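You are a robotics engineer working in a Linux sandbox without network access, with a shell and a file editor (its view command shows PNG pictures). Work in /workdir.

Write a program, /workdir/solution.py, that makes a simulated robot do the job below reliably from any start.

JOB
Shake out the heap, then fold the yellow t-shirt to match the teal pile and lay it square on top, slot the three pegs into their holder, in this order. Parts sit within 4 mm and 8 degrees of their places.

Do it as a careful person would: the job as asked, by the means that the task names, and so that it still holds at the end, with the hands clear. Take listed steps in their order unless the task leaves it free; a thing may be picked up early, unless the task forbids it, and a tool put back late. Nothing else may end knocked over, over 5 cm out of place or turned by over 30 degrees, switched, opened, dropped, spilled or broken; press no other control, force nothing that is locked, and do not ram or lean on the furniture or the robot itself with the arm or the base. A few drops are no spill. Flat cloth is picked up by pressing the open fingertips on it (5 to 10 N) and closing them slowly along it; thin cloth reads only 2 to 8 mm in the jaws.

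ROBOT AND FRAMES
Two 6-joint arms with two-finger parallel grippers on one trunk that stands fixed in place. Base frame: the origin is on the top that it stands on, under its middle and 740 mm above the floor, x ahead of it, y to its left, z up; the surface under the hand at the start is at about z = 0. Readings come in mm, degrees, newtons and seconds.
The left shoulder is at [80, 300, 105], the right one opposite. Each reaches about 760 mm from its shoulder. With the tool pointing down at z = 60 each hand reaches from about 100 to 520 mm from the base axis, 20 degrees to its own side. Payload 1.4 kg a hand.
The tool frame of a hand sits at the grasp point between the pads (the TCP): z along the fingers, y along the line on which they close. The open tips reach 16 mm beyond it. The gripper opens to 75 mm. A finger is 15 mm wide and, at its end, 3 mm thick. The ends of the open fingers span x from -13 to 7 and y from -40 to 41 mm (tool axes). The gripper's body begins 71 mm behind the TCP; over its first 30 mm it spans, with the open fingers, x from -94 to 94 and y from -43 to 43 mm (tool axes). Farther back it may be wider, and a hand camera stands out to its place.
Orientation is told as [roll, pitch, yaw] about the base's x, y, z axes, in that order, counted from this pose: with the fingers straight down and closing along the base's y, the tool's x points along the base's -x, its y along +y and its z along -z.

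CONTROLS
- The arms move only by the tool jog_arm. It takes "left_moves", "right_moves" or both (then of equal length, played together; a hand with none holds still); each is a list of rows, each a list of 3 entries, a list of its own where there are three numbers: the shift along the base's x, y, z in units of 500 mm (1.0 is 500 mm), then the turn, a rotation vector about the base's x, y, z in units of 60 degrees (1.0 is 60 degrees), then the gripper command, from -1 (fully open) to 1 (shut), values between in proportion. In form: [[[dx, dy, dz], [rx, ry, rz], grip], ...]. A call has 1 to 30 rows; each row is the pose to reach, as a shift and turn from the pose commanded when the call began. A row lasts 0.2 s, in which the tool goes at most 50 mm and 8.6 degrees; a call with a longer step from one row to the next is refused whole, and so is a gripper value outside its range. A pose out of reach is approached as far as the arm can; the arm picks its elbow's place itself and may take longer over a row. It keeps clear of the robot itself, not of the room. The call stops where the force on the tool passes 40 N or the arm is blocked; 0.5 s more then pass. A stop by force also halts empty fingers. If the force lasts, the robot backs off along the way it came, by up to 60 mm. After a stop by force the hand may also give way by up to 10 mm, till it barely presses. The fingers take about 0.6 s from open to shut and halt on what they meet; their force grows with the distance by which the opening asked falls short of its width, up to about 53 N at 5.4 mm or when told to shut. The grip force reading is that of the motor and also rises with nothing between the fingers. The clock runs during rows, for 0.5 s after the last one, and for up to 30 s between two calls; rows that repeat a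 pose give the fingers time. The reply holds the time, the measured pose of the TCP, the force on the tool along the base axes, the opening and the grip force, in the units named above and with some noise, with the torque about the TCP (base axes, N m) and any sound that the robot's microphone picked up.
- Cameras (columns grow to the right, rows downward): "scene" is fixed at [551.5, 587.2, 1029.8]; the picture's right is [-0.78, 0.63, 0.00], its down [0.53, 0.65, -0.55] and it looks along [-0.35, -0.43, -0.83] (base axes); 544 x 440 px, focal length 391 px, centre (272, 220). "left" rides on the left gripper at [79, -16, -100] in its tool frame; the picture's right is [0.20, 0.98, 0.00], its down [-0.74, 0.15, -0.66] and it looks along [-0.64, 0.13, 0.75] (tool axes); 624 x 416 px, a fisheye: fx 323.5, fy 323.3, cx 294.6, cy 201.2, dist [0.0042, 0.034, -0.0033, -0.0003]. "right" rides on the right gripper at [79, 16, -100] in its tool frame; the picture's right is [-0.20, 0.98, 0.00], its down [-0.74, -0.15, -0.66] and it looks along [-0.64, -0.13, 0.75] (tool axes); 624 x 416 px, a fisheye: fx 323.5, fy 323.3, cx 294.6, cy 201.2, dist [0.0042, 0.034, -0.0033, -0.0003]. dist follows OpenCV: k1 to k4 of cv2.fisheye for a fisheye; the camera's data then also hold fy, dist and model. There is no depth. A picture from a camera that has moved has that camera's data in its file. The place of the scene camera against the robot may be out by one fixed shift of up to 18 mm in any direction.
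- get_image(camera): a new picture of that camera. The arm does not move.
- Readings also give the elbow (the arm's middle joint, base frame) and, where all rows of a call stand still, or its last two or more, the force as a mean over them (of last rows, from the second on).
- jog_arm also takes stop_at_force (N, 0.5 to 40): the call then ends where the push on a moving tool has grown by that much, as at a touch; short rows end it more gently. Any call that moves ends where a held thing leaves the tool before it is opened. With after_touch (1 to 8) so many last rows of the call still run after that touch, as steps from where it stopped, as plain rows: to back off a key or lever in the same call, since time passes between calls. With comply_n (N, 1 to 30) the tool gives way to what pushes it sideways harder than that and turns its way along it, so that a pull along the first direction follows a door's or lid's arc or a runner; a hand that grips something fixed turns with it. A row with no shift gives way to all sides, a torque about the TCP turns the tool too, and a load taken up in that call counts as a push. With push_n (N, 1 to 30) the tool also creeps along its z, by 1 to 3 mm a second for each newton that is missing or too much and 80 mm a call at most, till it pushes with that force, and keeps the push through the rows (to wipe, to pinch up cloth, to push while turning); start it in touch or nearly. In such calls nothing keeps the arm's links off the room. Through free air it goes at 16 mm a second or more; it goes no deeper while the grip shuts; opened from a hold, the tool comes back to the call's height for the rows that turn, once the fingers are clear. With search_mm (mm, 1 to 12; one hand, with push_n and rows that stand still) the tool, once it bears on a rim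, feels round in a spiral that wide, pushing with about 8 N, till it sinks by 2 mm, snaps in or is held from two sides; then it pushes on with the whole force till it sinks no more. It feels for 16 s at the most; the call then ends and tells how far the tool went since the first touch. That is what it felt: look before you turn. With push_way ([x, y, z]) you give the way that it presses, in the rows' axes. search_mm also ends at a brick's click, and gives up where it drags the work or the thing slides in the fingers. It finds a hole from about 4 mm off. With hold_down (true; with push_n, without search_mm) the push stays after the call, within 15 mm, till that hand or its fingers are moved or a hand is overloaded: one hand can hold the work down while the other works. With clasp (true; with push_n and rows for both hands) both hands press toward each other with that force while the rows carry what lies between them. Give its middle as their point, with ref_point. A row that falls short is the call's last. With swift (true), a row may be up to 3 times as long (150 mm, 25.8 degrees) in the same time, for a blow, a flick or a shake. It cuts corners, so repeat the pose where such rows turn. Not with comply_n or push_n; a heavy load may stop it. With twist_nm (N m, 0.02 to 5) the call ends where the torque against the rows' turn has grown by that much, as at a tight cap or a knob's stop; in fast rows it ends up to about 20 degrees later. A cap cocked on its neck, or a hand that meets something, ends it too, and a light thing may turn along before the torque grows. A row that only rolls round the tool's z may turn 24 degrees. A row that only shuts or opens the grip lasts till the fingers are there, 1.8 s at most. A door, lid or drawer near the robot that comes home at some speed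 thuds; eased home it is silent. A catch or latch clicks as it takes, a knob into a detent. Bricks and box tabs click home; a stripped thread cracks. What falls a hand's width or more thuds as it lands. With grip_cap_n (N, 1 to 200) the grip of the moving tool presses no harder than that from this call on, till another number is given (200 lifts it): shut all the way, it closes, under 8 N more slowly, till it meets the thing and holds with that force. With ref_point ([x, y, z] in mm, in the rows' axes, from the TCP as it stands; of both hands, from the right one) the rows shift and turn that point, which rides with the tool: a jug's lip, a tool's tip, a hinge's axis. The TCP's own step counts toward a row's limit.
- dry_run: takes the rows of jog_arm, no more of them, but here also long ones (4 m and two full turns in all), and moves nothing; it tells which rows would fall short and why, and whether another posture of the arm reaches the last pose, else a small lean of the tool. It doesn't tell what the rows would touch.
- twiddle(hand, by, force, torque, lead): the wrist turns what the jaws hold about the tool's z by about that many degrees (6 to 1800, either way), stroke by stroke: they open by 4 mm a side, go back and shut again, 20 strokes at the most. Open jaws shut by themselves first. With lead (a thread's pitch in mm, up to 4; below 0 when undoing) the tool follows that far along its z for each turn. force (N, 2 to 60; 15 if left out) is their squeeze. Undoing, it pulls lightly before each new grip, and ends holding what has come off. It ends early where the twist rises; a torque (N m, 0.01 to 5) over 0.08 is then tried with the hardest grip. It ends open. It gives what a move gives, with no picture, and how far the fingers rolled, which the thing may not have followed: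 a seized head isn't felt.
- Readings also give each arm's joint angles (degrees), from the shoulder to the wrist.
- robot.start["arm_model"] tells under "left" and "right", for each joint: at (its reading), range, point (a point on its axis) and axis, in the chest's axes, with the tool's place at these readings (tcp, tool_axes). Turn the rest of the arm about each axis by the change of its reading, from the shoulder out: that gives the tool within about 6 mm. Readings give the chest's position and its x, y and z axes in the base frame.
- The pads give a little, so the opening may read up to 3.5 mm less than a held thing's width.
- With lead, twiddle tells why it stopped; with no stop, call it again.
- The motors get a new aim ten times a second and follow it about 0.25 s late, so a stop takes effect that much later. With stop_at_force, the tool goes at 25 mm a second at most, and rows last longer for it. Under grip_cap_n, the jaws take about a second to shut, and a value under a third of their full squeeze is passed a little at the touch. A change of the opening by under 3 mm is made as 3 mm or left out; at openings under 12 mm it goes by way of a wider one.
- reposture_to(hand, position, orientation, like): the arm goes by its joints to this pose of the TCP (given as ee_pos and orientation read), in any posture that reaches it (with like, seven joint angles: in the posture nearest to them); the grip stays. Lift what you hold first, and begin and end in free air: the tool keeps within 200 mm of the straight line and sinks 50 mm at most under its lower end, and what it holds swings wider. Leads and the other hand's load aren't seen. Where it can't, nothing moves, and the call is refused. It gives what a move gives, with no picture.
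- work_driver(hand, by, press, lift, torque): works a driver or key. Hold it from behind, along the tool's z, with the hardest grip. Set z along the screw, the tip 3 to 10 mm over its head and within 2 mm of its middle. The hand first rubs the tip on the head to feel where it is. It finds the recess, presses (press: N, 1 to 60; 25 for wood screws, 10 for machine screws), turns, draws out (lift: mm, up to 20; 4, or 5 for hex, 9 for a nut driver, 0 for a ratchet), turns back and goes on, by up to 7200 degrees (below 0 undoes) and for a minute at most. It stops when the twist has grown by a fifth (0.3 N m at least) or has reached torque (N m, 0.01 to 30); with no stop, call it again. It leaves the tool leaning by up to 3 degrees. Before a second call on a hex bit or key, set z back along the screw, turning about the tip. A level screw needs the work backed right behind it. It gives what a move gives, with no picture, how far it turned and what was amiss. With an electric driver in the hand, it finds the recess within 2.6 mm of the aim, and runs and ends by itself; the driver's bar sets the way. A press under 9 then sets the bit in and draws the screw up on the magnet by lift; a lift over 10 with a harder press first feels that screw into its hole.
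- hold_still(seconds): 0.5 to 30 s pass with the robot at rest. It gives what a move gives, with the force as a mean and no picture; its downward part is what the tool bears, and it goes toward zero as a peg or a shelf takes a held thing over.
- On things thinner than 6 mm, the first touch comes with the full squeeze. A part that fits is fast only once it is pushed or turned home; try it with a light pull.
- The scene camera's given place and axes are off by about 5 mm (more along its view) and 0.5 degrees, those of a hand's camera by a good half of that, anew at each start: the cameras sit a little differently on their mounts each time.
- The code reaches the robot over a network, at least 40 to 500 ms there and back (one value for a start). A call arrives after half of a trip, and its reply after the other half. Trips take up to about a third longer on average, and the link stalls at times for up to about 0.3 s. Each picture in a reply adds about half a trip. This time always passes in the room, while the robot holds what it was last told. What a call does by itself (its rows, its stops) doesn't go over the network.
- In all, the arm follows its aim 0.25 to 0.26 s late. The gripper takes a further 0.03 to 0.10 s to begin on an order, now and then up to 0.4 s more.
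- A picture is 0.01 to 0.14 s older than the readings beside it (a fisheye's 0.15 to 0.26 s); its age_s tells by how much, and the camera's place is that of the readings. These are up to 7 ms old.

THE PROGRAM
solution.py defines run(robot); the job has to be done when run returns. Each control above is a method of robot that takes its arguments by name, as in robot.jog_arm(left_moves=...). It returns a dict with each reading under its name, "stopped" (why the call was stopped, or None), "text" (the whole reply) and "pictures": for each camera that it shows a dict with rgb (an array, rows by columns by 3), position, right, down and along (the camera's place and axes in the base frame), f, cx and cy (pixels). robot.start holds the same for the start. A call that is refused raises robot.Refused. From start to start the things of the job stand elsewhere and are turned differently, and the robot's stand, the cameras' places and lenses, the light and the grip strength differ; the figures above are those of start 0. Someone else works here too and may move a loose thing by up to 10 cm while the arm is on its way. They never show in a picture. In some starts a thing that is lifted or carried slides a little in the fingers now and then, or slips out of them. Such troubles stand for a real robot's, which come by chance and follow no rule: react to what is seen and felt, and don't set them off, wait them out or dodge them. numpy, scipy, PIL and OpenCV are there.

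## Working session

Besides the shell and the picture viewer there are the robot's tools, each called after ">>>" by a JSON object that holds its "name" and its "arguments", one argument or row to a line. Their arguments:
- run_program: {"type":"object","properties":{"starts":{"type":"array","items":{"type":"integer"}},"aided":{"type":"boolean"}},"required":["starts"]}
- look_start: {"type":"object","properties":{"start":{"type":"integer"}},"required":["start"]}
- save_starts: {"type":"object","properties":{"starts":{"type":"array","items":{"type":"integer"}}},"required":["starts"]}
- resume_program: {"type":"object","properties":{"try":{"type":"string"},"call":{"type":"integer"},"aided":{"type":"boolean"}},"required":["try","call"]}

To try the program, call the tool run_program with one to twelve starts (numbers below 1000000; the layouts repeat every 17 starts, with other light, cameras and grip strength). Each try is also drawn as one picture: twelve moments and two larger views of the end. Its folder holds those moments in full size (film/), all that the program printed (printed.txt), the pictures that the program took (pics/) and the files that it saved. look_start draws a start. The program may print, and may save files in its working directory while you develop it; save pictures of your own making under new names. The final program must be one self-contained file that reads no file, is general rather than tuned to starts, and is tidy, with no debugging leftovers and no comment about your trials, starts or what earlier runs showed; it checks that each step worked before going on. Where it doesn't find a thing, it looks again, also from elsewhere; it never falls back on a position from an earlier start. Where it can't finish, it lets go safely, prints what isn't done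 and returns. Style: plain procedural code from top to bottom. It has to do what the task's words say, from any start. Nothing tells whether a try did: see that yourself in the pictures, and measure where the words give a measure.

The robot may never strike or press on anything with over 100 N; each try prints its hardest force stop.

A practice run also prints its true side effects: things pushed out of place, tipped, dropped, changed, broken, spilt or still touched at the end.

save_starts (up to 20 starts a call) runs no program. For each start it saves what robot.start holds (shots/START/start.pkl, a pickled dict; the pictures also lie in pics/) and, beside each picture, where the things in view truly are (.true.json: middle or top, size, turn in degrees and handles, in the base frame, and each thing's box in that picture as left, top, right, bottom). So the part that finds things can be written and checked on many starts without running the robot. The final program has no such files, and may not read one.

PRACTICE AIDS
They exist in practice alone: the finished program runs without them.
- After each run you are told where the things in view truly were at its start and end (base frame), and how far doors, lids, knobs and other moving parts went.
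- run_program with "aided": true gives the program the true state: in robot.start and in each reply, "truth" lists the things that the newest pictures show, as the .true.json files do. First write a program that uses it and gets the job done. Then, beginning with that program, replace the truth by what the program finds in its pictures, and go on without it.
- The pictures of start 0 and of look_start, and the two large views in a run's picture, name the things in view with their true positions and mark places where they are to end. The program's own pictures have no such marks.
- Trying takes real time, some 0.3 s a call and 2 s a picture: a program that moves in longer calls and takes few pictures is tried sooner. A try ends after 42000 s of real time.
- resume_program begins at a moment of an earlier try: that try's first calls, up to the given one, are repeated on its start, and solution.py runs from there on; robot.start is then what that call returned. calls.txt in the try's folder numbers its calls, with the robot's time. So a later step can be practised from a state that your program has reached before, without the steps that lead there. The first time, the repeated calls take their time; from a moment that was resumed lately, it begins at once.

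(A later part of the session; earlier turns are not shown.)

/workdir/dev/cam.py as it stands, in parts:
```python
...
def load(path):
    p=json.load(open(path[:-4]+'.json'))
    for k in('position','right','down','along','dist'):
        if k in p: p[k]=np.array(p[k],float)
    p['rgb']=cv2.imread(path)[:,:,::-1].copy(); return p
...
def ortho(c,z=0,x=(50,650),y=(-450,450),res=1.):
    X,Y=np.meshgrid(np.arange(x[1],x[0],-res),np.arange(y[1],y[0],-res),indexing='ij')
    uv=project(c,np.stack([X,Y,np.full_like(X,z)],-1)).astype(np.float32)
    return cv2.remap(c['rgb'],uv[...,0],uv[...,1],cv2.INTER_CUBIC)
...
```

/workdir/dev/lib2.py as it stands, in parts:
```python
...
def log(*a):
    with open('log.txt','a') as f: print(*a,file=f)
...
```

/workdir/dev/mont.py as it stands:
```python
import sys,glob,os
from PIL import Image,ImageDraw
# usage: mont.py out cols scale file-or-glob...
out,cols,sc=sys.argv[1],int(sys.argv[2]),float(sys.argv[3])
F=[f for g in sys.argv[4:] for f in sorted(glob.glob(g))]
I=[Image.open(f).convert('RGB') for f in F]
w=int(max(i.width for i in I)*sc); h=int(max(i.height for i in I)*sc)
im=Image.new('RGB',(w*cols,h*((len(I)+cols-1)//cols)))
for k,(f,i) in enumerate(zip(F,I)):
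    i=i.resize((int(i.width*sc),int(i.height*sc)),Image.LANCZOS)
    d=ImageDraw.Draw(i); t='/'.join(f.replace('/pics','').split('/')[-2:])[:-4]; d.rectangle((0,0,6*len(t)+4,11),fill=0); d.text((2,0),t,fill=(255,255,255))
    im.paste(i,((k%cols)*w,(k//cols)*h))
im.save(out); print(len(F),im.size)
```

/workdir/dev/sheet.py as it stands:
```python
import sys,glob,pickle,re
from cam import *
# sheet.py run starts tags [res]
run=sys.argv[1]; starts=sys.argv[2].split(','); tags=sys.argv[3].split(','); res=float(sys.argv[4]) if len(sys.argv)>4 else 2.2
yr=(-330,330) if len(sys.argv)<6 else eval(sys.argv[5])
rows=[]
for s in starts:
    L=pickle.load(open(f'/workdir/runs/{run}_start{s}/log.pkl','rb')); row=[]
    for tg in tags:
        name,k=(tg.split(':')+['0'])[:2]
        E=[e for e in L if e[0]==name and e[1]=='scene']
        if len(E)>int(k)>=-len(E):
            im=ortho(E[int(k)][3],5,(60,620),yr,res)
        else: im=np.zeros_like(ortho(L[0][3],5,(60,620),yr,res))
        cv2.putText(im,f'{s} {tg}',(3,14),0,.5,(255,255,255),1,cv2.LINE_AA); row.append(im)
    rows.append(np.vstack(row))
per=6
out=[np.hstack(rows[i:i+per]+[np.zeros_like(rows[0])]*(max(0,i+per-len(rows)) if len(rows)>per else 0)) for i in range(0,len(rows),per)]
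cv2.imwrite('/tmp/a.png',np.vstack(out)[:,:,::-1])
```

View /tmp/m.png

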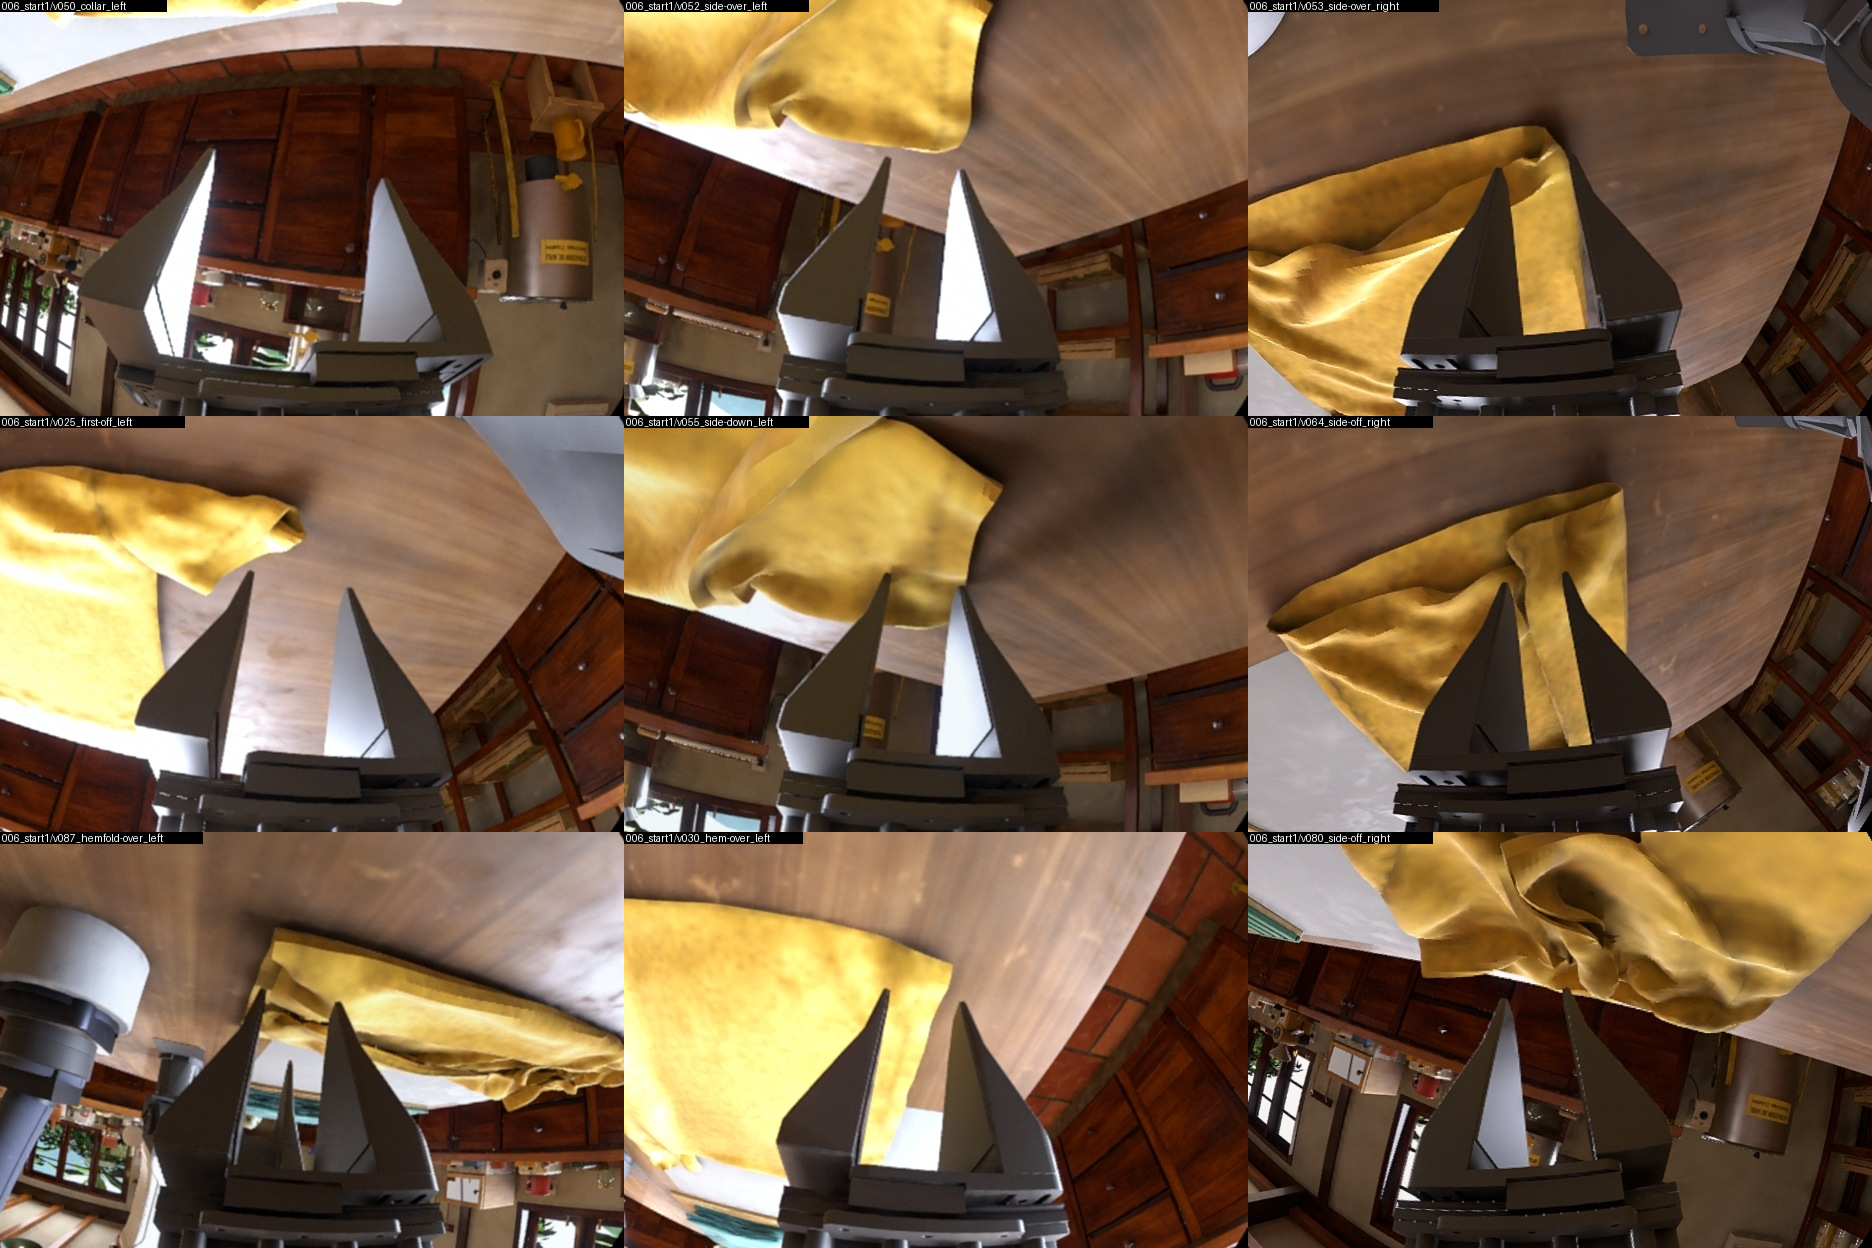

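```bash
cd /workdir/dev; python3 sheet.py 006 1,5,6,8,15,16 it0,it1,it2 2.0; grep -h "TRUTH it0" ../runs/006_start{5,6,8,15,16}/log.txt | cut -c1-420
```

```text
  TRUTH it0 {'centre': [439.0, 5.0, 6.0], 'corners': [[556.0, 240.0, 6.0], [234.0, 151.0, 12.0], [239.0, -153.0, 7.0], [564.0, -235.0, 8.0]], 'top_z': 26.0, 'own_corners': [[237.0, 146.0, 2.0], [239.0, -153.0, 7.0], [548.0, -237.0, 1.0], [544.0, 237.0, 2.0]], 'lies_open': 0.75, 'neck': [454.0, 3.0, 2.0]}
  TRUTH it0 {'centre': [468.0, -2.0, 7.0], 'corners': [[559.0, 238.0, 16.0], [260.0, 140.0, 12.0], [272.0, -165.0, 8.0], [578.0, -236.0, 7.0]], 'top_z': 29.0, 'own_corners': [[262.0, 136.0, 2.0], [272.0, -165.0, 8.0], [555.0, -233.0, 1.0], [549.0, 233.0, 4.0]], 'lies_open': 0.74, 'neck': [490.0, -4.0, 2.0]}
  TRUTH it0 {'centre': [283.0, 1.0, 7.0], 'corners': [[483.0, 146.0, 8.0], [167.0, 245.0, 6.0], [179.0, -238.0, 10.0], [489.0, -147.0, 2.0]], 'top_z': 26.0, 'own_corners': [[489.0, -147.0, 2.0], [474.0, 142.0, 2.0], [182.0, 241.0, 1.0], [192.0, -235.0, 5.0]], 'lies_open': 0.76, 'neck': [258.0, 0.0, 2.0]}
  TRUTH it0 {'centre': [448.0, -10.0, 6.0], 'corners': [[542.0, 239.0, 3.0], [249.0, 141.0, 7.0], [257.0, -163.0, 12.0], [561.0, -243.0, 11.0]], 'top_z': 31.0, 'own_corners': [[257.0, -163.0, 12.0], [249.0, 141.0, 7.0], [523.0, 235.0, 8.0], [546.0, -231.0, 11.0]], 'lies_open': 0.72, 'neck': [441.0, -1.0, 10.0]}
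  TRUTH it0 {'centre': [275.0, 1.0, 7.0], 'corners': [[463.0, 171.0, 4.0], [159.0, 232.0, 9.0], [186.0, -251.0, 6.0], [481.0, -136.0, 2.0]], 'top_z': 25.0, 'own_corners': [[481.0, -136.0, 2.0], [463.0, 171.0, 4.0], [176.0, 235.0, 1.0], [189.0, -236.0, 8.0]], 'lies_open': 0.73, 'neck': [260.0, 0.0, 2.0]}
```

View /tmp/a.png

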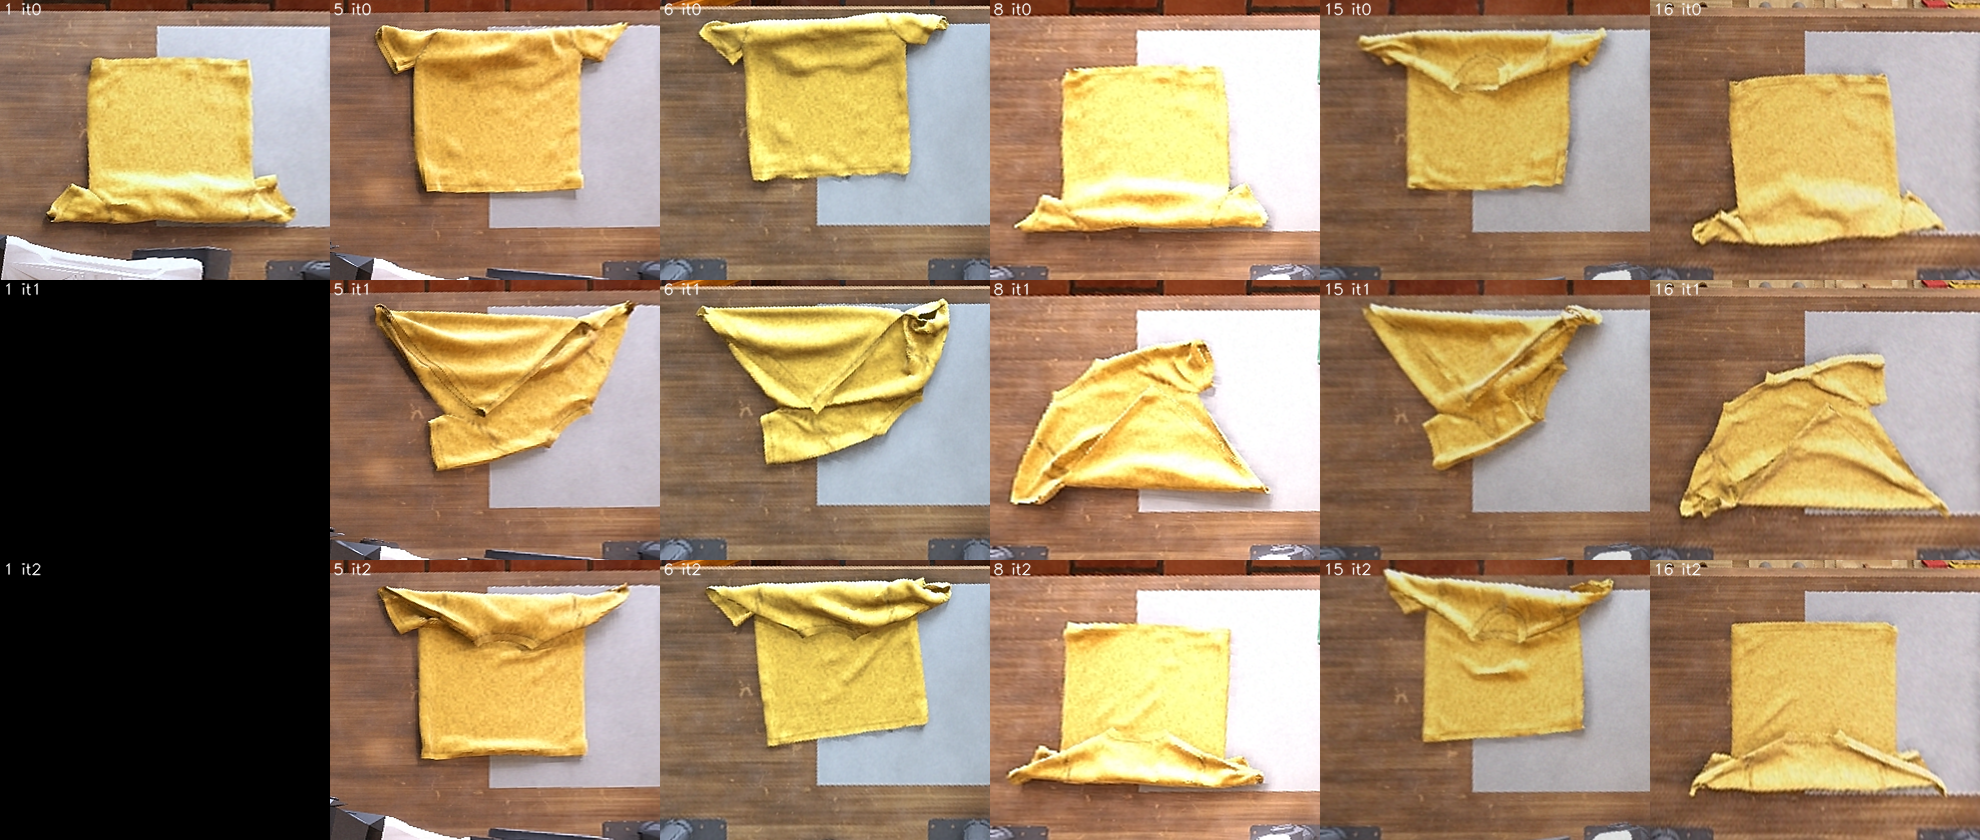

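```bash
cd /workdir/dev; cat > /tmp/v.py <<'E'
import pickle
from cam import *
out=[]
for s,tag in ((1,'flat'),(15,'it0'),(5,'it2'),(5,'it1')):
    L=pickle.load(open(f'/workdir/runs/006_start{s}/log.pkl','rb'))
    c=[e for e in L if e[0]==tag and e[1]=='scene'][0][3]
    im=ortho(c,5,(90,600),(-280,280),.7).copy()
    for x in range(100,601,50):
        r=int((600-x)/.7); cv2.line(im,(0,r),(12,r),(255,255,255)); cv2.putText(im,str(x),(14,r+4),0,.4,(255,255,255))
    for y in range(-250,251,50):
        r=int((280-y)/.7); cv2.line(im,(r,0),(r,12),(255,255,255)); cv2.putText(im,str(y),(r-10,24),0,.4,(255,255,255))
    out.append(im)
cv2.imwrite('/tmp/a.png',np.vstack([np.hstack(out[:2]),np.hstack(out[2:])])[:,:,::-1])
E
PYTHONPATH=. python3 /tmp/v.py
```

```text
Traceback (most recent call last):
  File "/tmp/v.py", line 2, in <module>
    from cam import *
  File "/workdir/dev/cam.py", line 1, in <module>
    import json, numpy as np, cv2
ModuleNotFoundError: No module named 'cv2'
```

View /tmp/a.png

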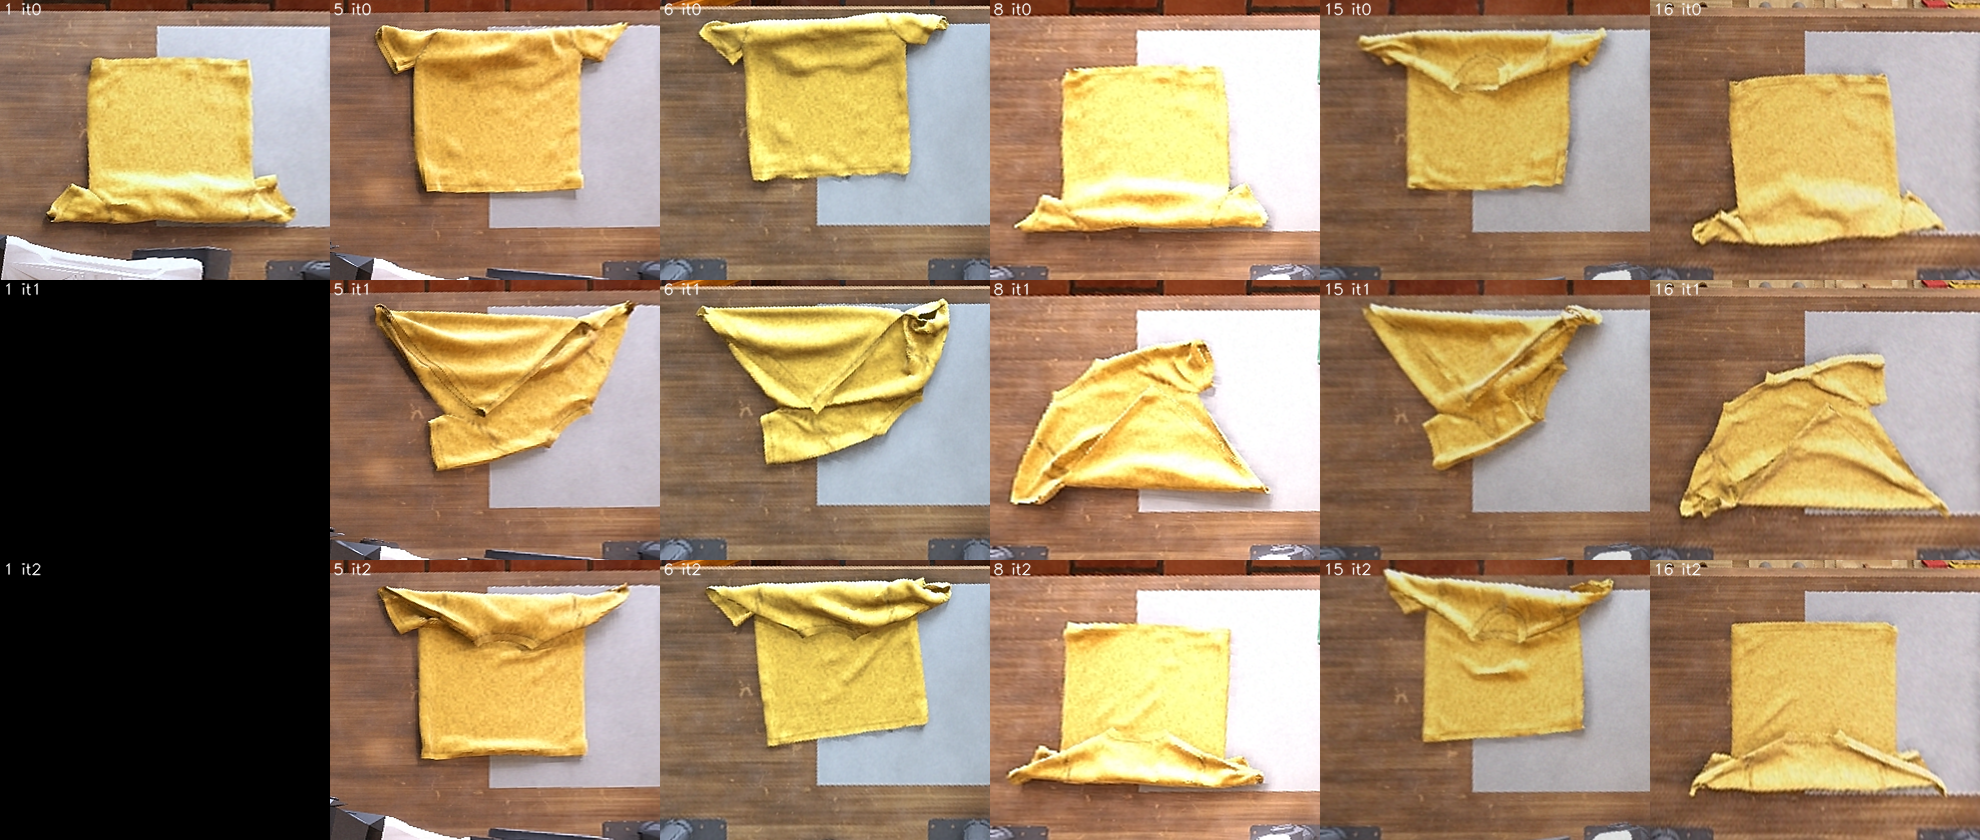

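```bash
cd /workdir/dev; cp /tmp/v.py v_tmp.py; python3 v_tmp.py
```

```text
(no output)
```

View /tmp/a.png

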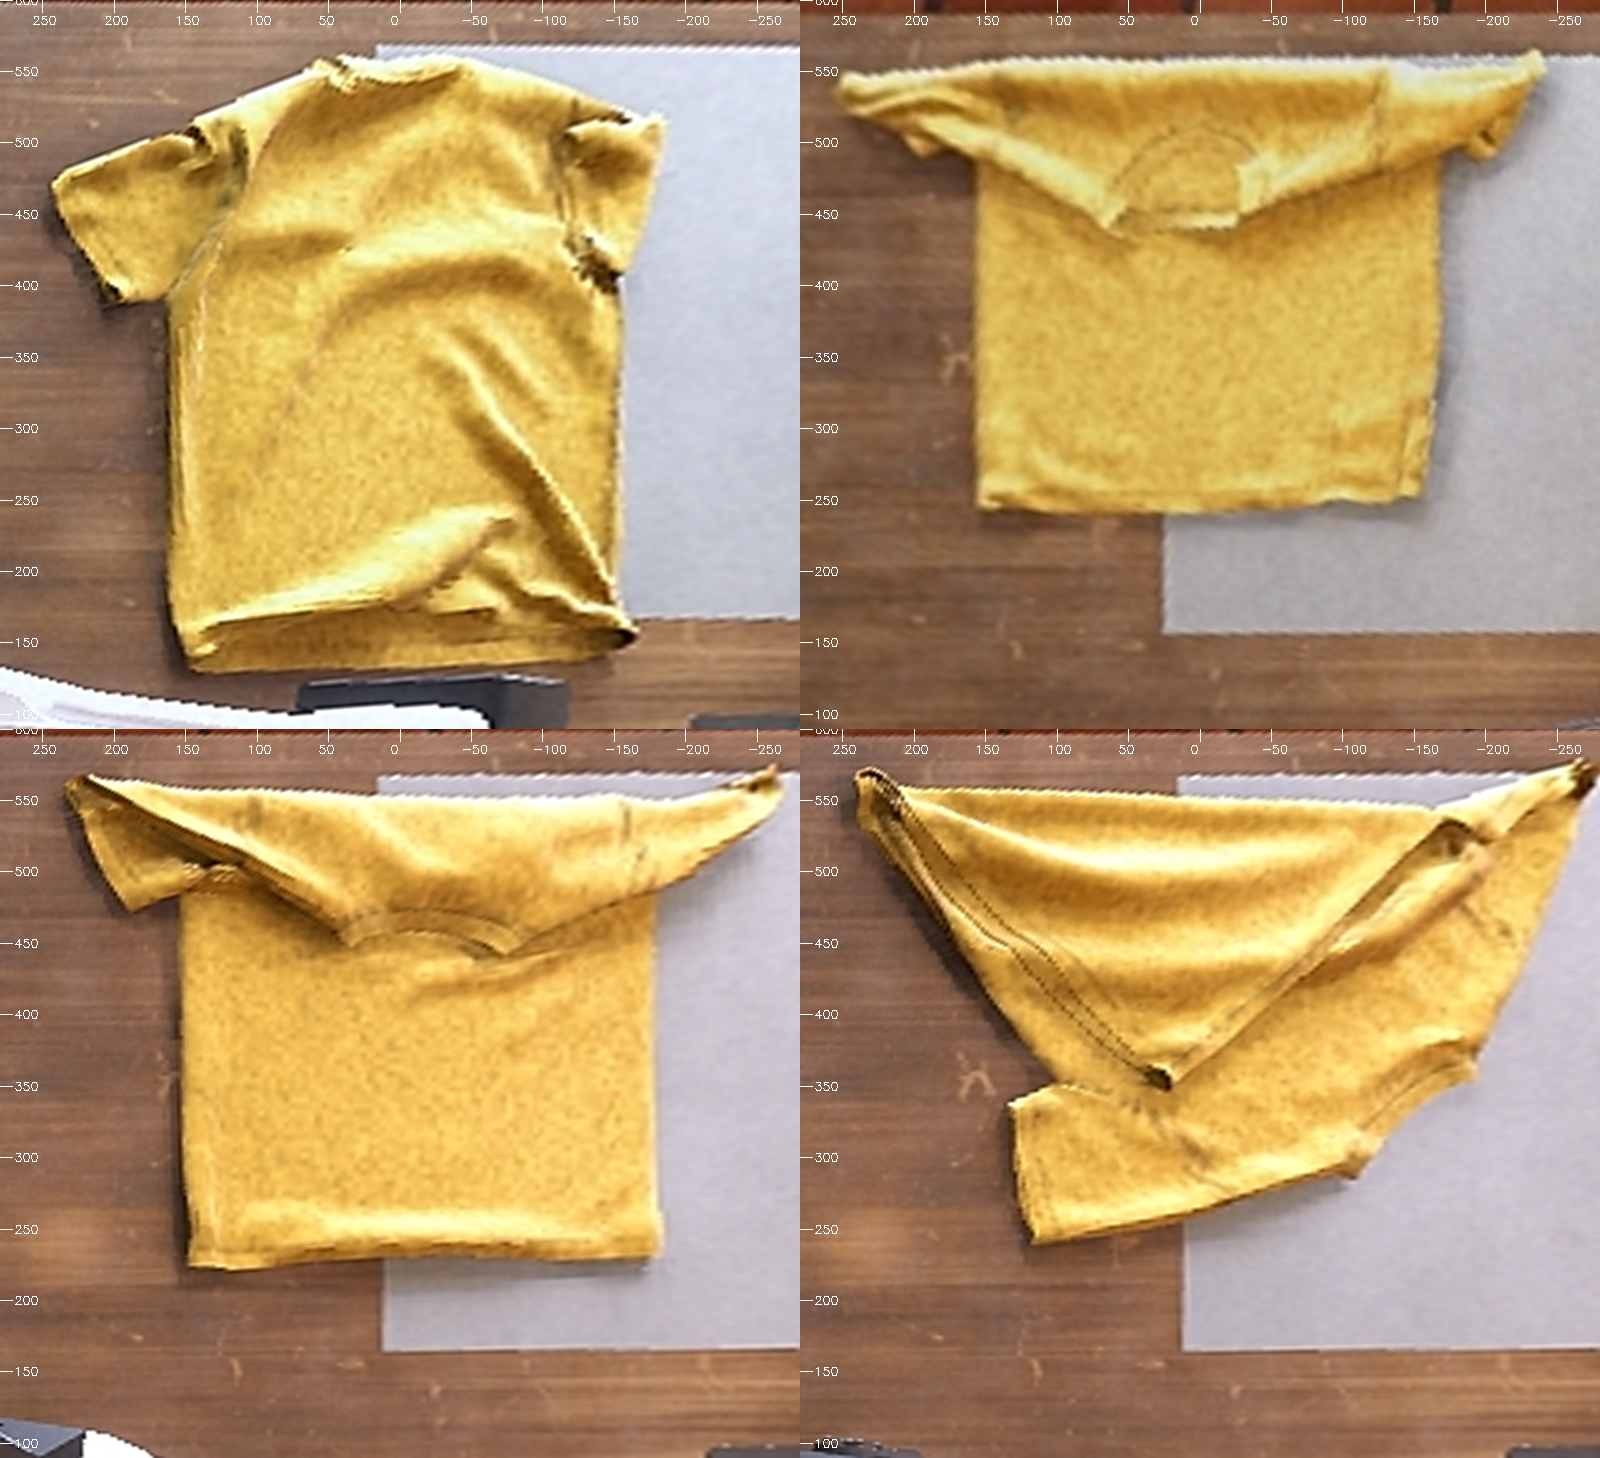

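```bash
cd /workdir; python3 dev/mont.py /tmp/m.png 6 0.6 $(for i in $(seq 0 16); do echo shots/$i/pics/000_scene.png; done)
```

```text
17 (1956, 792)
```

View /tmp/m.png

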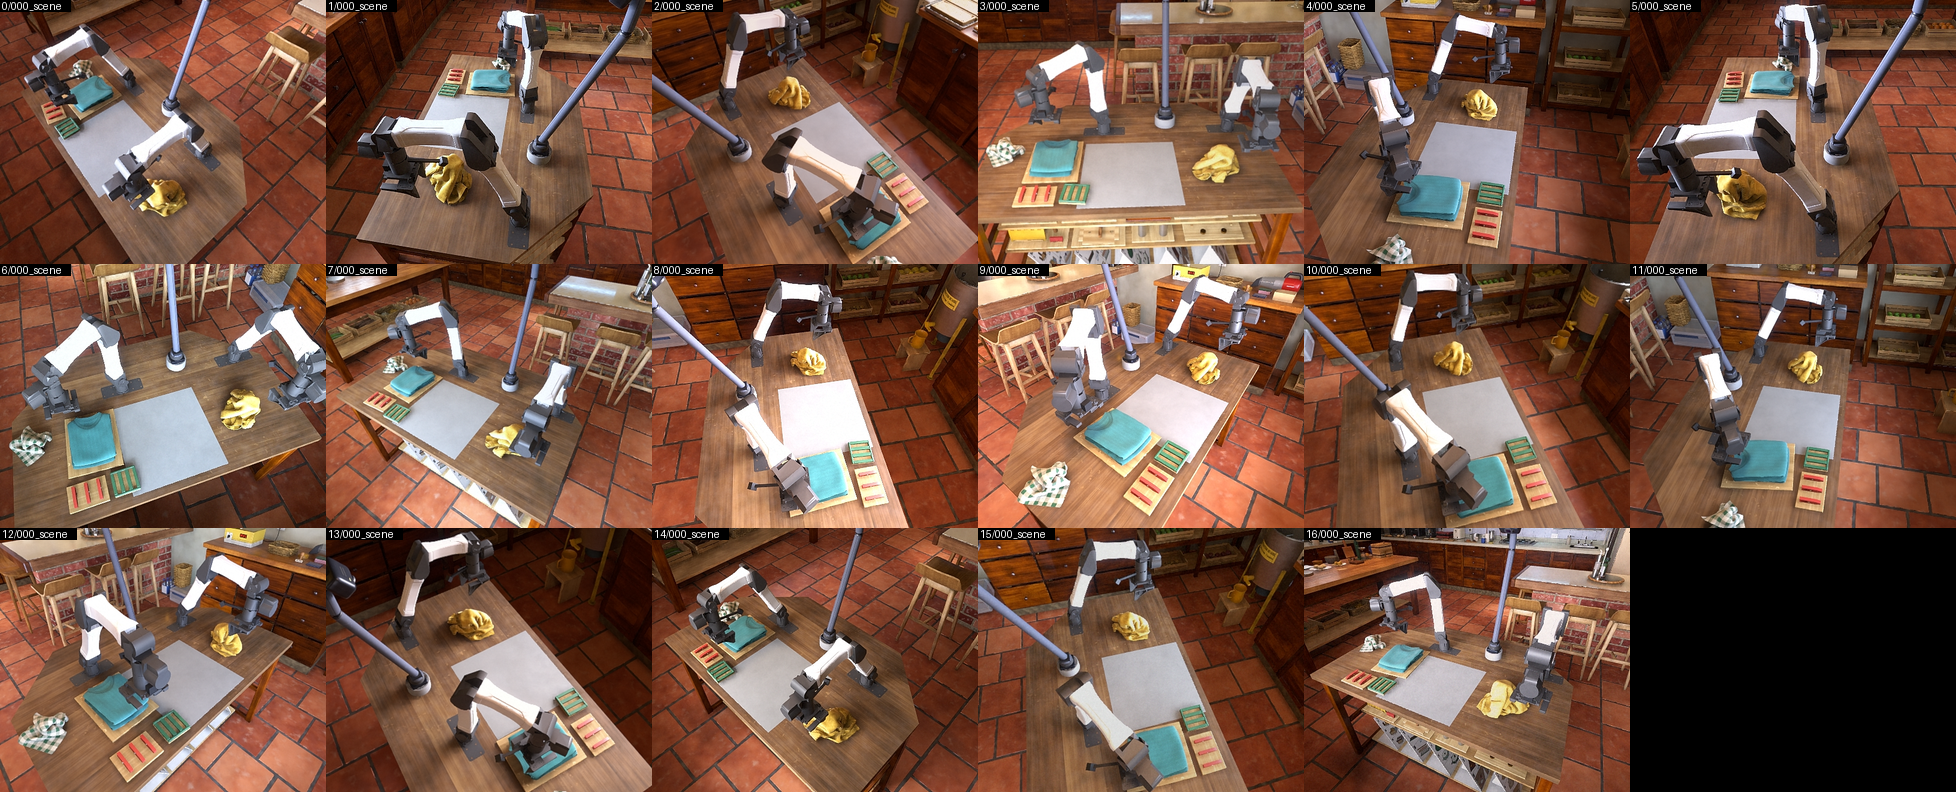

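```bash
cd /workdir/dev; cat > seg_t.py <<'E'
import glob,cv2,numpy as np,random
def score(rgb):
    f=cv2.GaussianBlur(rgb.astype(np.float32),(0,0),.8); R,G,B=f[...,0],f[...,1],f[...,2]
    return (G-B-.7*(R-G))/(G+60)
random.seed(3); out=[]
for s in (1,2,3,4,5,6,7,8,9,13,15,16):
    F=glob.glob(f'../runs/006_start{s}/v*over*.jpg'); G=glob.glob(f'../runs/00[456]_start{s}/v*scene.jpg')
    G=[g for g in G if 'it' in g.split('/')[-1] or 'laid' in g or 'flat' in g] or G
    for f in (random.choice(F),random.choice(G)):
        im=cv2.imread(f); sc=score(im[:,:,::-1])
        for t,c in ((.10,(255,0,0)),(.18,(255,0,255))):
            cv2.drawContours(im,cv2.findContours((sc>t).astype(np.uint8),1,1)[0],-1,c,1)
        if 'scene' in f:
            n,l,st,ce=cv2.connectedComponentsWithStats((sc>.2).astype(np.uint8)); x,y=ce[1+st[1:,4].argmax()]
            im=cv2.getRectSubPix(im,(240,200),(x,y))
        else: im=im[:330,110:506]
        im=cv2.resize(im,(324,270),interpolation=cv2.INTER_AREA); cv2.putText(im,str(s),(3,14),0,.5,(255,255,255)); out.append(im)
cv2.imwrite('/tmp/a.png',np.vstack([np.hstack(out[i:i+6]) for i in range(0,24,6)]))
E
python3 seg_t.py
```

```text
(no output)
```

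View /tmp/a.png

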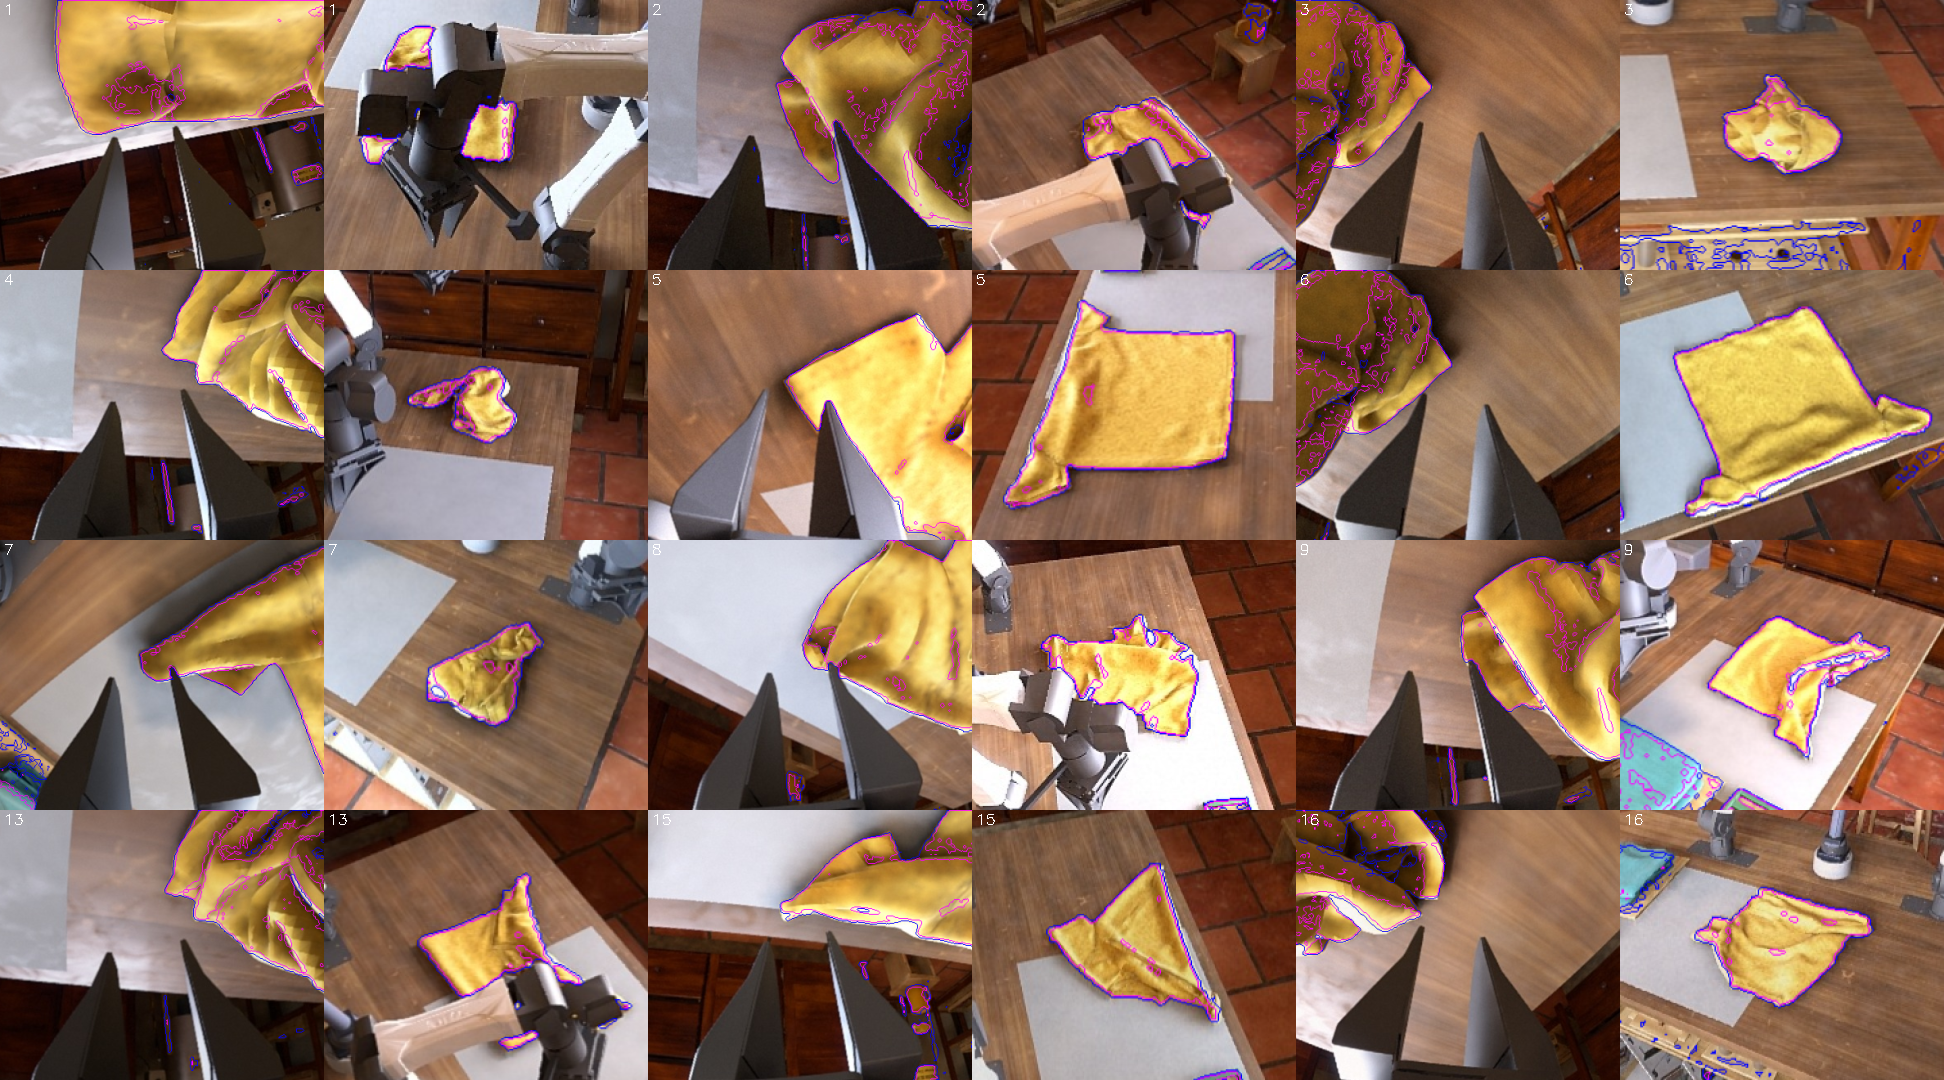

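```bash
cd /workdir; grep -A2 -E "^#(43|96) " runs/006_start1/log.txt | cut -c1-260; grep -E "^#" runs/006_start1/log.txt | awk '{print $1,$2,$3,$4,$5,$6,$7}' | tr '\n' ';' | cut -c1-2600; python3 - <<'E'
import json,pickle,numpy as np
for i in range(17):
    T=json.load(open(f'shots/{i}/pics/000_scene.true.json'))['things']; s=pickle.load(open(f'shots/{i}/start.pkl','rb'))
    g=lambda n:[(int(t['centre'][0]),int(t['centre'][1]),int(t.get('yaw',0))) for t in T if n in t['name']]
    print(i,np.round(s['pictures']['scene']['position']).astype(int),g('laundry'),g('teal'),g('holder'),g('napkin'),g('yellow'))
E
```

```text
#43 open t 58.9 wall 1523  
    left [153.9 142.6  12.8] [0.9, 0.2, -90.5] F [-0.1, -0.3, 0.2] w 24.4 0.1
    right [ 157.6 -141.1   14.6] [-0.8, -0.1, 90.4] F [-0.5, 0.1, -0.4] w 23.5 0.0
--
#96 open t 128.2 wall 2407  
    left [499.2  82.3  17.2] [-12.1, -33.1, -83.1] F [-4.7, 0.1, -0.2] w 23.8 0.0
    right [505.  -30.9  15.6] [-14.4, -34.2, 97.8] F [1.4, 0.1, 1.5] w 24.4 0.1
#1 heap over t 2.6 wall 8;#4 down t 5.2 wall 59 ;#7 close t 8.1 wall 295 ;#8 lift t 11.5 wall 562 ;#9 spread t 12.7 wall 614 ;#10 spread t 13.7 wall 656 ;#11 spread t 14.9 wall 714 ;#12 spread t 15.9 wall 760 ;#13 spread t 17.1 wall 810 ;#14 spread t 18.3 wall 867 ;#15 ease t 19.4 wall 925 ;#16 shake t 21.2 wall 985 ;#18 to lay t 23.8 wall 1045;#20 lay t 27.5 wall 1114 ;#23 open t 29.8 wall 1152 ;#24 off t 31.0 wall 1169 ;#27 park t 33.9 wall 1181 ;#29 hem over t 37.2 wall 1189;#32 down t 39.5 wall 1205 ;#35 close t 42.5 wall 1254 ;#36 lift t 45.3 wall 1293 ;#38 to lay t 48.0 wall 1327;#40 lay t 52.1 wall 1387 ;#43 open t 58.9 wall 1523 ;#44 off t 60.1 wall 1546 ;#47 park t 63.9 wall 1562 ;#49 collar t 66.8 wall 1570 ;#51 side over t 70.2 wall 1580;#54 down t 72.5 wall 1596 ;#57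 close t 75.3 wall 1661 ;#58 fold t 78.3 wall 1737 ;#61 open t 81.1 wall 1818 ;#62 off t 82.5 wall 1860 ;#65 park t 86.2 wall 1889 ;#67 side over t 89.8 wall 1899;#70 down t 92.1 wall 1924 ;#73 close t 95.1 wall 2018 ;#74 fold t 97.1 wall 2072 ;#77 open t 99.5 wall 2131 ;#78 off t 100.7 wall 2153 ;#81 park t 104.3 wall 2169 ;#83 survey t 107.3 wall 2177 ;#85 park t 110.1 wall 2185 ;#86 hemfold over t 113.1 wall 2192;#89 down t 115.3 wall 2207 ;#92 close t 118.3 wall 2256 ;#93 half t 121.4 wall 2303 ;#96 open t 128.2 wall 2407 ;#97 off t 129.7 wall 2430 ;#100 park t 133.6 wall 2442 ;#102 survey t 136.6 wall 2449 ;#104 park t 139.4 wall 2456 ;#105 packet over t 141.9 wall 2460;#107 down t 143.7 wall 2473 ;#109 close t 146.1 wall 2521 ;#110 lift t 148.6 wall 2570 ;#114 carry t 154.4 wall 2685 ;#117 put t 158.0 wall 2756 ;#119 open t 159.7 wall 2805 ;#120 off t 161.0 wall 2827 ;#122 park t 163.0 wall 2833 ;#124 survey t 165.0 wall 2837 ;#126 park t 167.0 wall 2843 ;
0 [ 552  587 1030] [(285, -364, 91)] [(282, -361, 92), (283, -365, 90)] [(497, -245, 90)] [(223, -572, 0)] [(357, 336, 0)]
1 [109 735 852] [(278, -497, 95)] [(275, -494, 96), (274, -501, 93)] [(500, -392, 86)] [(223, -722, 0)] [(347, 174, 0)]
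2 [ -39 -686  968] [(287, -522, 89)] [(284, -519, 90), (285, -522, 88)] [(494, -391, 91)] [(223, -722, 0)] [(357, 186, 0)]
3 [1451 -193  932] [(285, -501, 90)] [(282, -498, 91), (284, -501, 89)] [(493, -392, 84)] [(223, -722, 0)] [(357, 186, 0)]
4 [  560 -1198   948] [(280, -471, 94)] [(277, -469, 95), (276, -475, 93)] [(497, -395, 90)] [(223, -722, 0)] [(347, 174, 0)]
5 [154 763 827] [(285, -489, 88)] [(282, -486, 89), (284, -488, 87)] [(497, -395, 90)] [(223, -722, 0)] [(357, 186, 0)]
6 [ 812 -346 1042] [(289, -484, 86)] [(287, -481, 87), (288, -481, 85)] [(497, -395, 90)] [(223, -722, 0)] [(357, 186, 0)]
7 [922 410 882] [(283, -504, 87)] [(281, -501, 88), (282, -502, 86)] [(508, -397, 94)] [(223, -722, 0)] [(357, 186, 0)]
8 [ 230 -727  996] [(287, -479, 93)] [(284, -476, 95), (283, -482, 92)] [(497, -396, 86)] [(223, -722, 0)] [(347, 174, 0)]
9 [ 690 -863  715] [(280, -446, 87)] [(278, -443, 88), (279, -444, 86)] [(497, -395, 90)] [(223, -722, 0)] [(357, 186, 0)]
10 [ 156 -796  928] [(287, -495, 88)] [(284, -491, 89), (285, -493, 86)] [(497, -395, 90)] [(223, -722, 0)] [(357, 186, 0)]
11 [  548 -1141  1030] [(278, -462, 98)] [(274, -459, 100), (275, -469, 97)] [(497, -395, 90)] [(223, -722, 0)] [(357, 186, 0)]
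12 [ 847 -596  752] [(283, -324, 91)] [(280, -321, 92), (282, -325, 89)] [(513, -240, 84)] [(223, -572, 0)] [(347, 324, 0)]
13 [-128 -809 1308] [(281, -498, 88)] [(279, -495, 89), (280, -497, 87)] [(505, -397, 88)] [(223, -722, 0)] [(347, 174, 0)]
14 [ 887  761 1208] [(282, -369, 92)] [(279, -366, 93), (280, -371, 90)] [(512, -244, 87)] [(223, -572, 0)] [(358, 336, 0)]
15 [ 183 -680 1029] [(292, -499, 88)] [(290, -496, 89), (291, -498, 87)] [(497, -395, 90)] [(223, -722, 0)] [(347, 174, 0)]
16 [1065  348  742] [(278, -453, 96)] [(274, -451, 97), (274, -458, 95)] [(497, -395, 90)] [(223, -722, 0)] [(347, 174, 0)]
```

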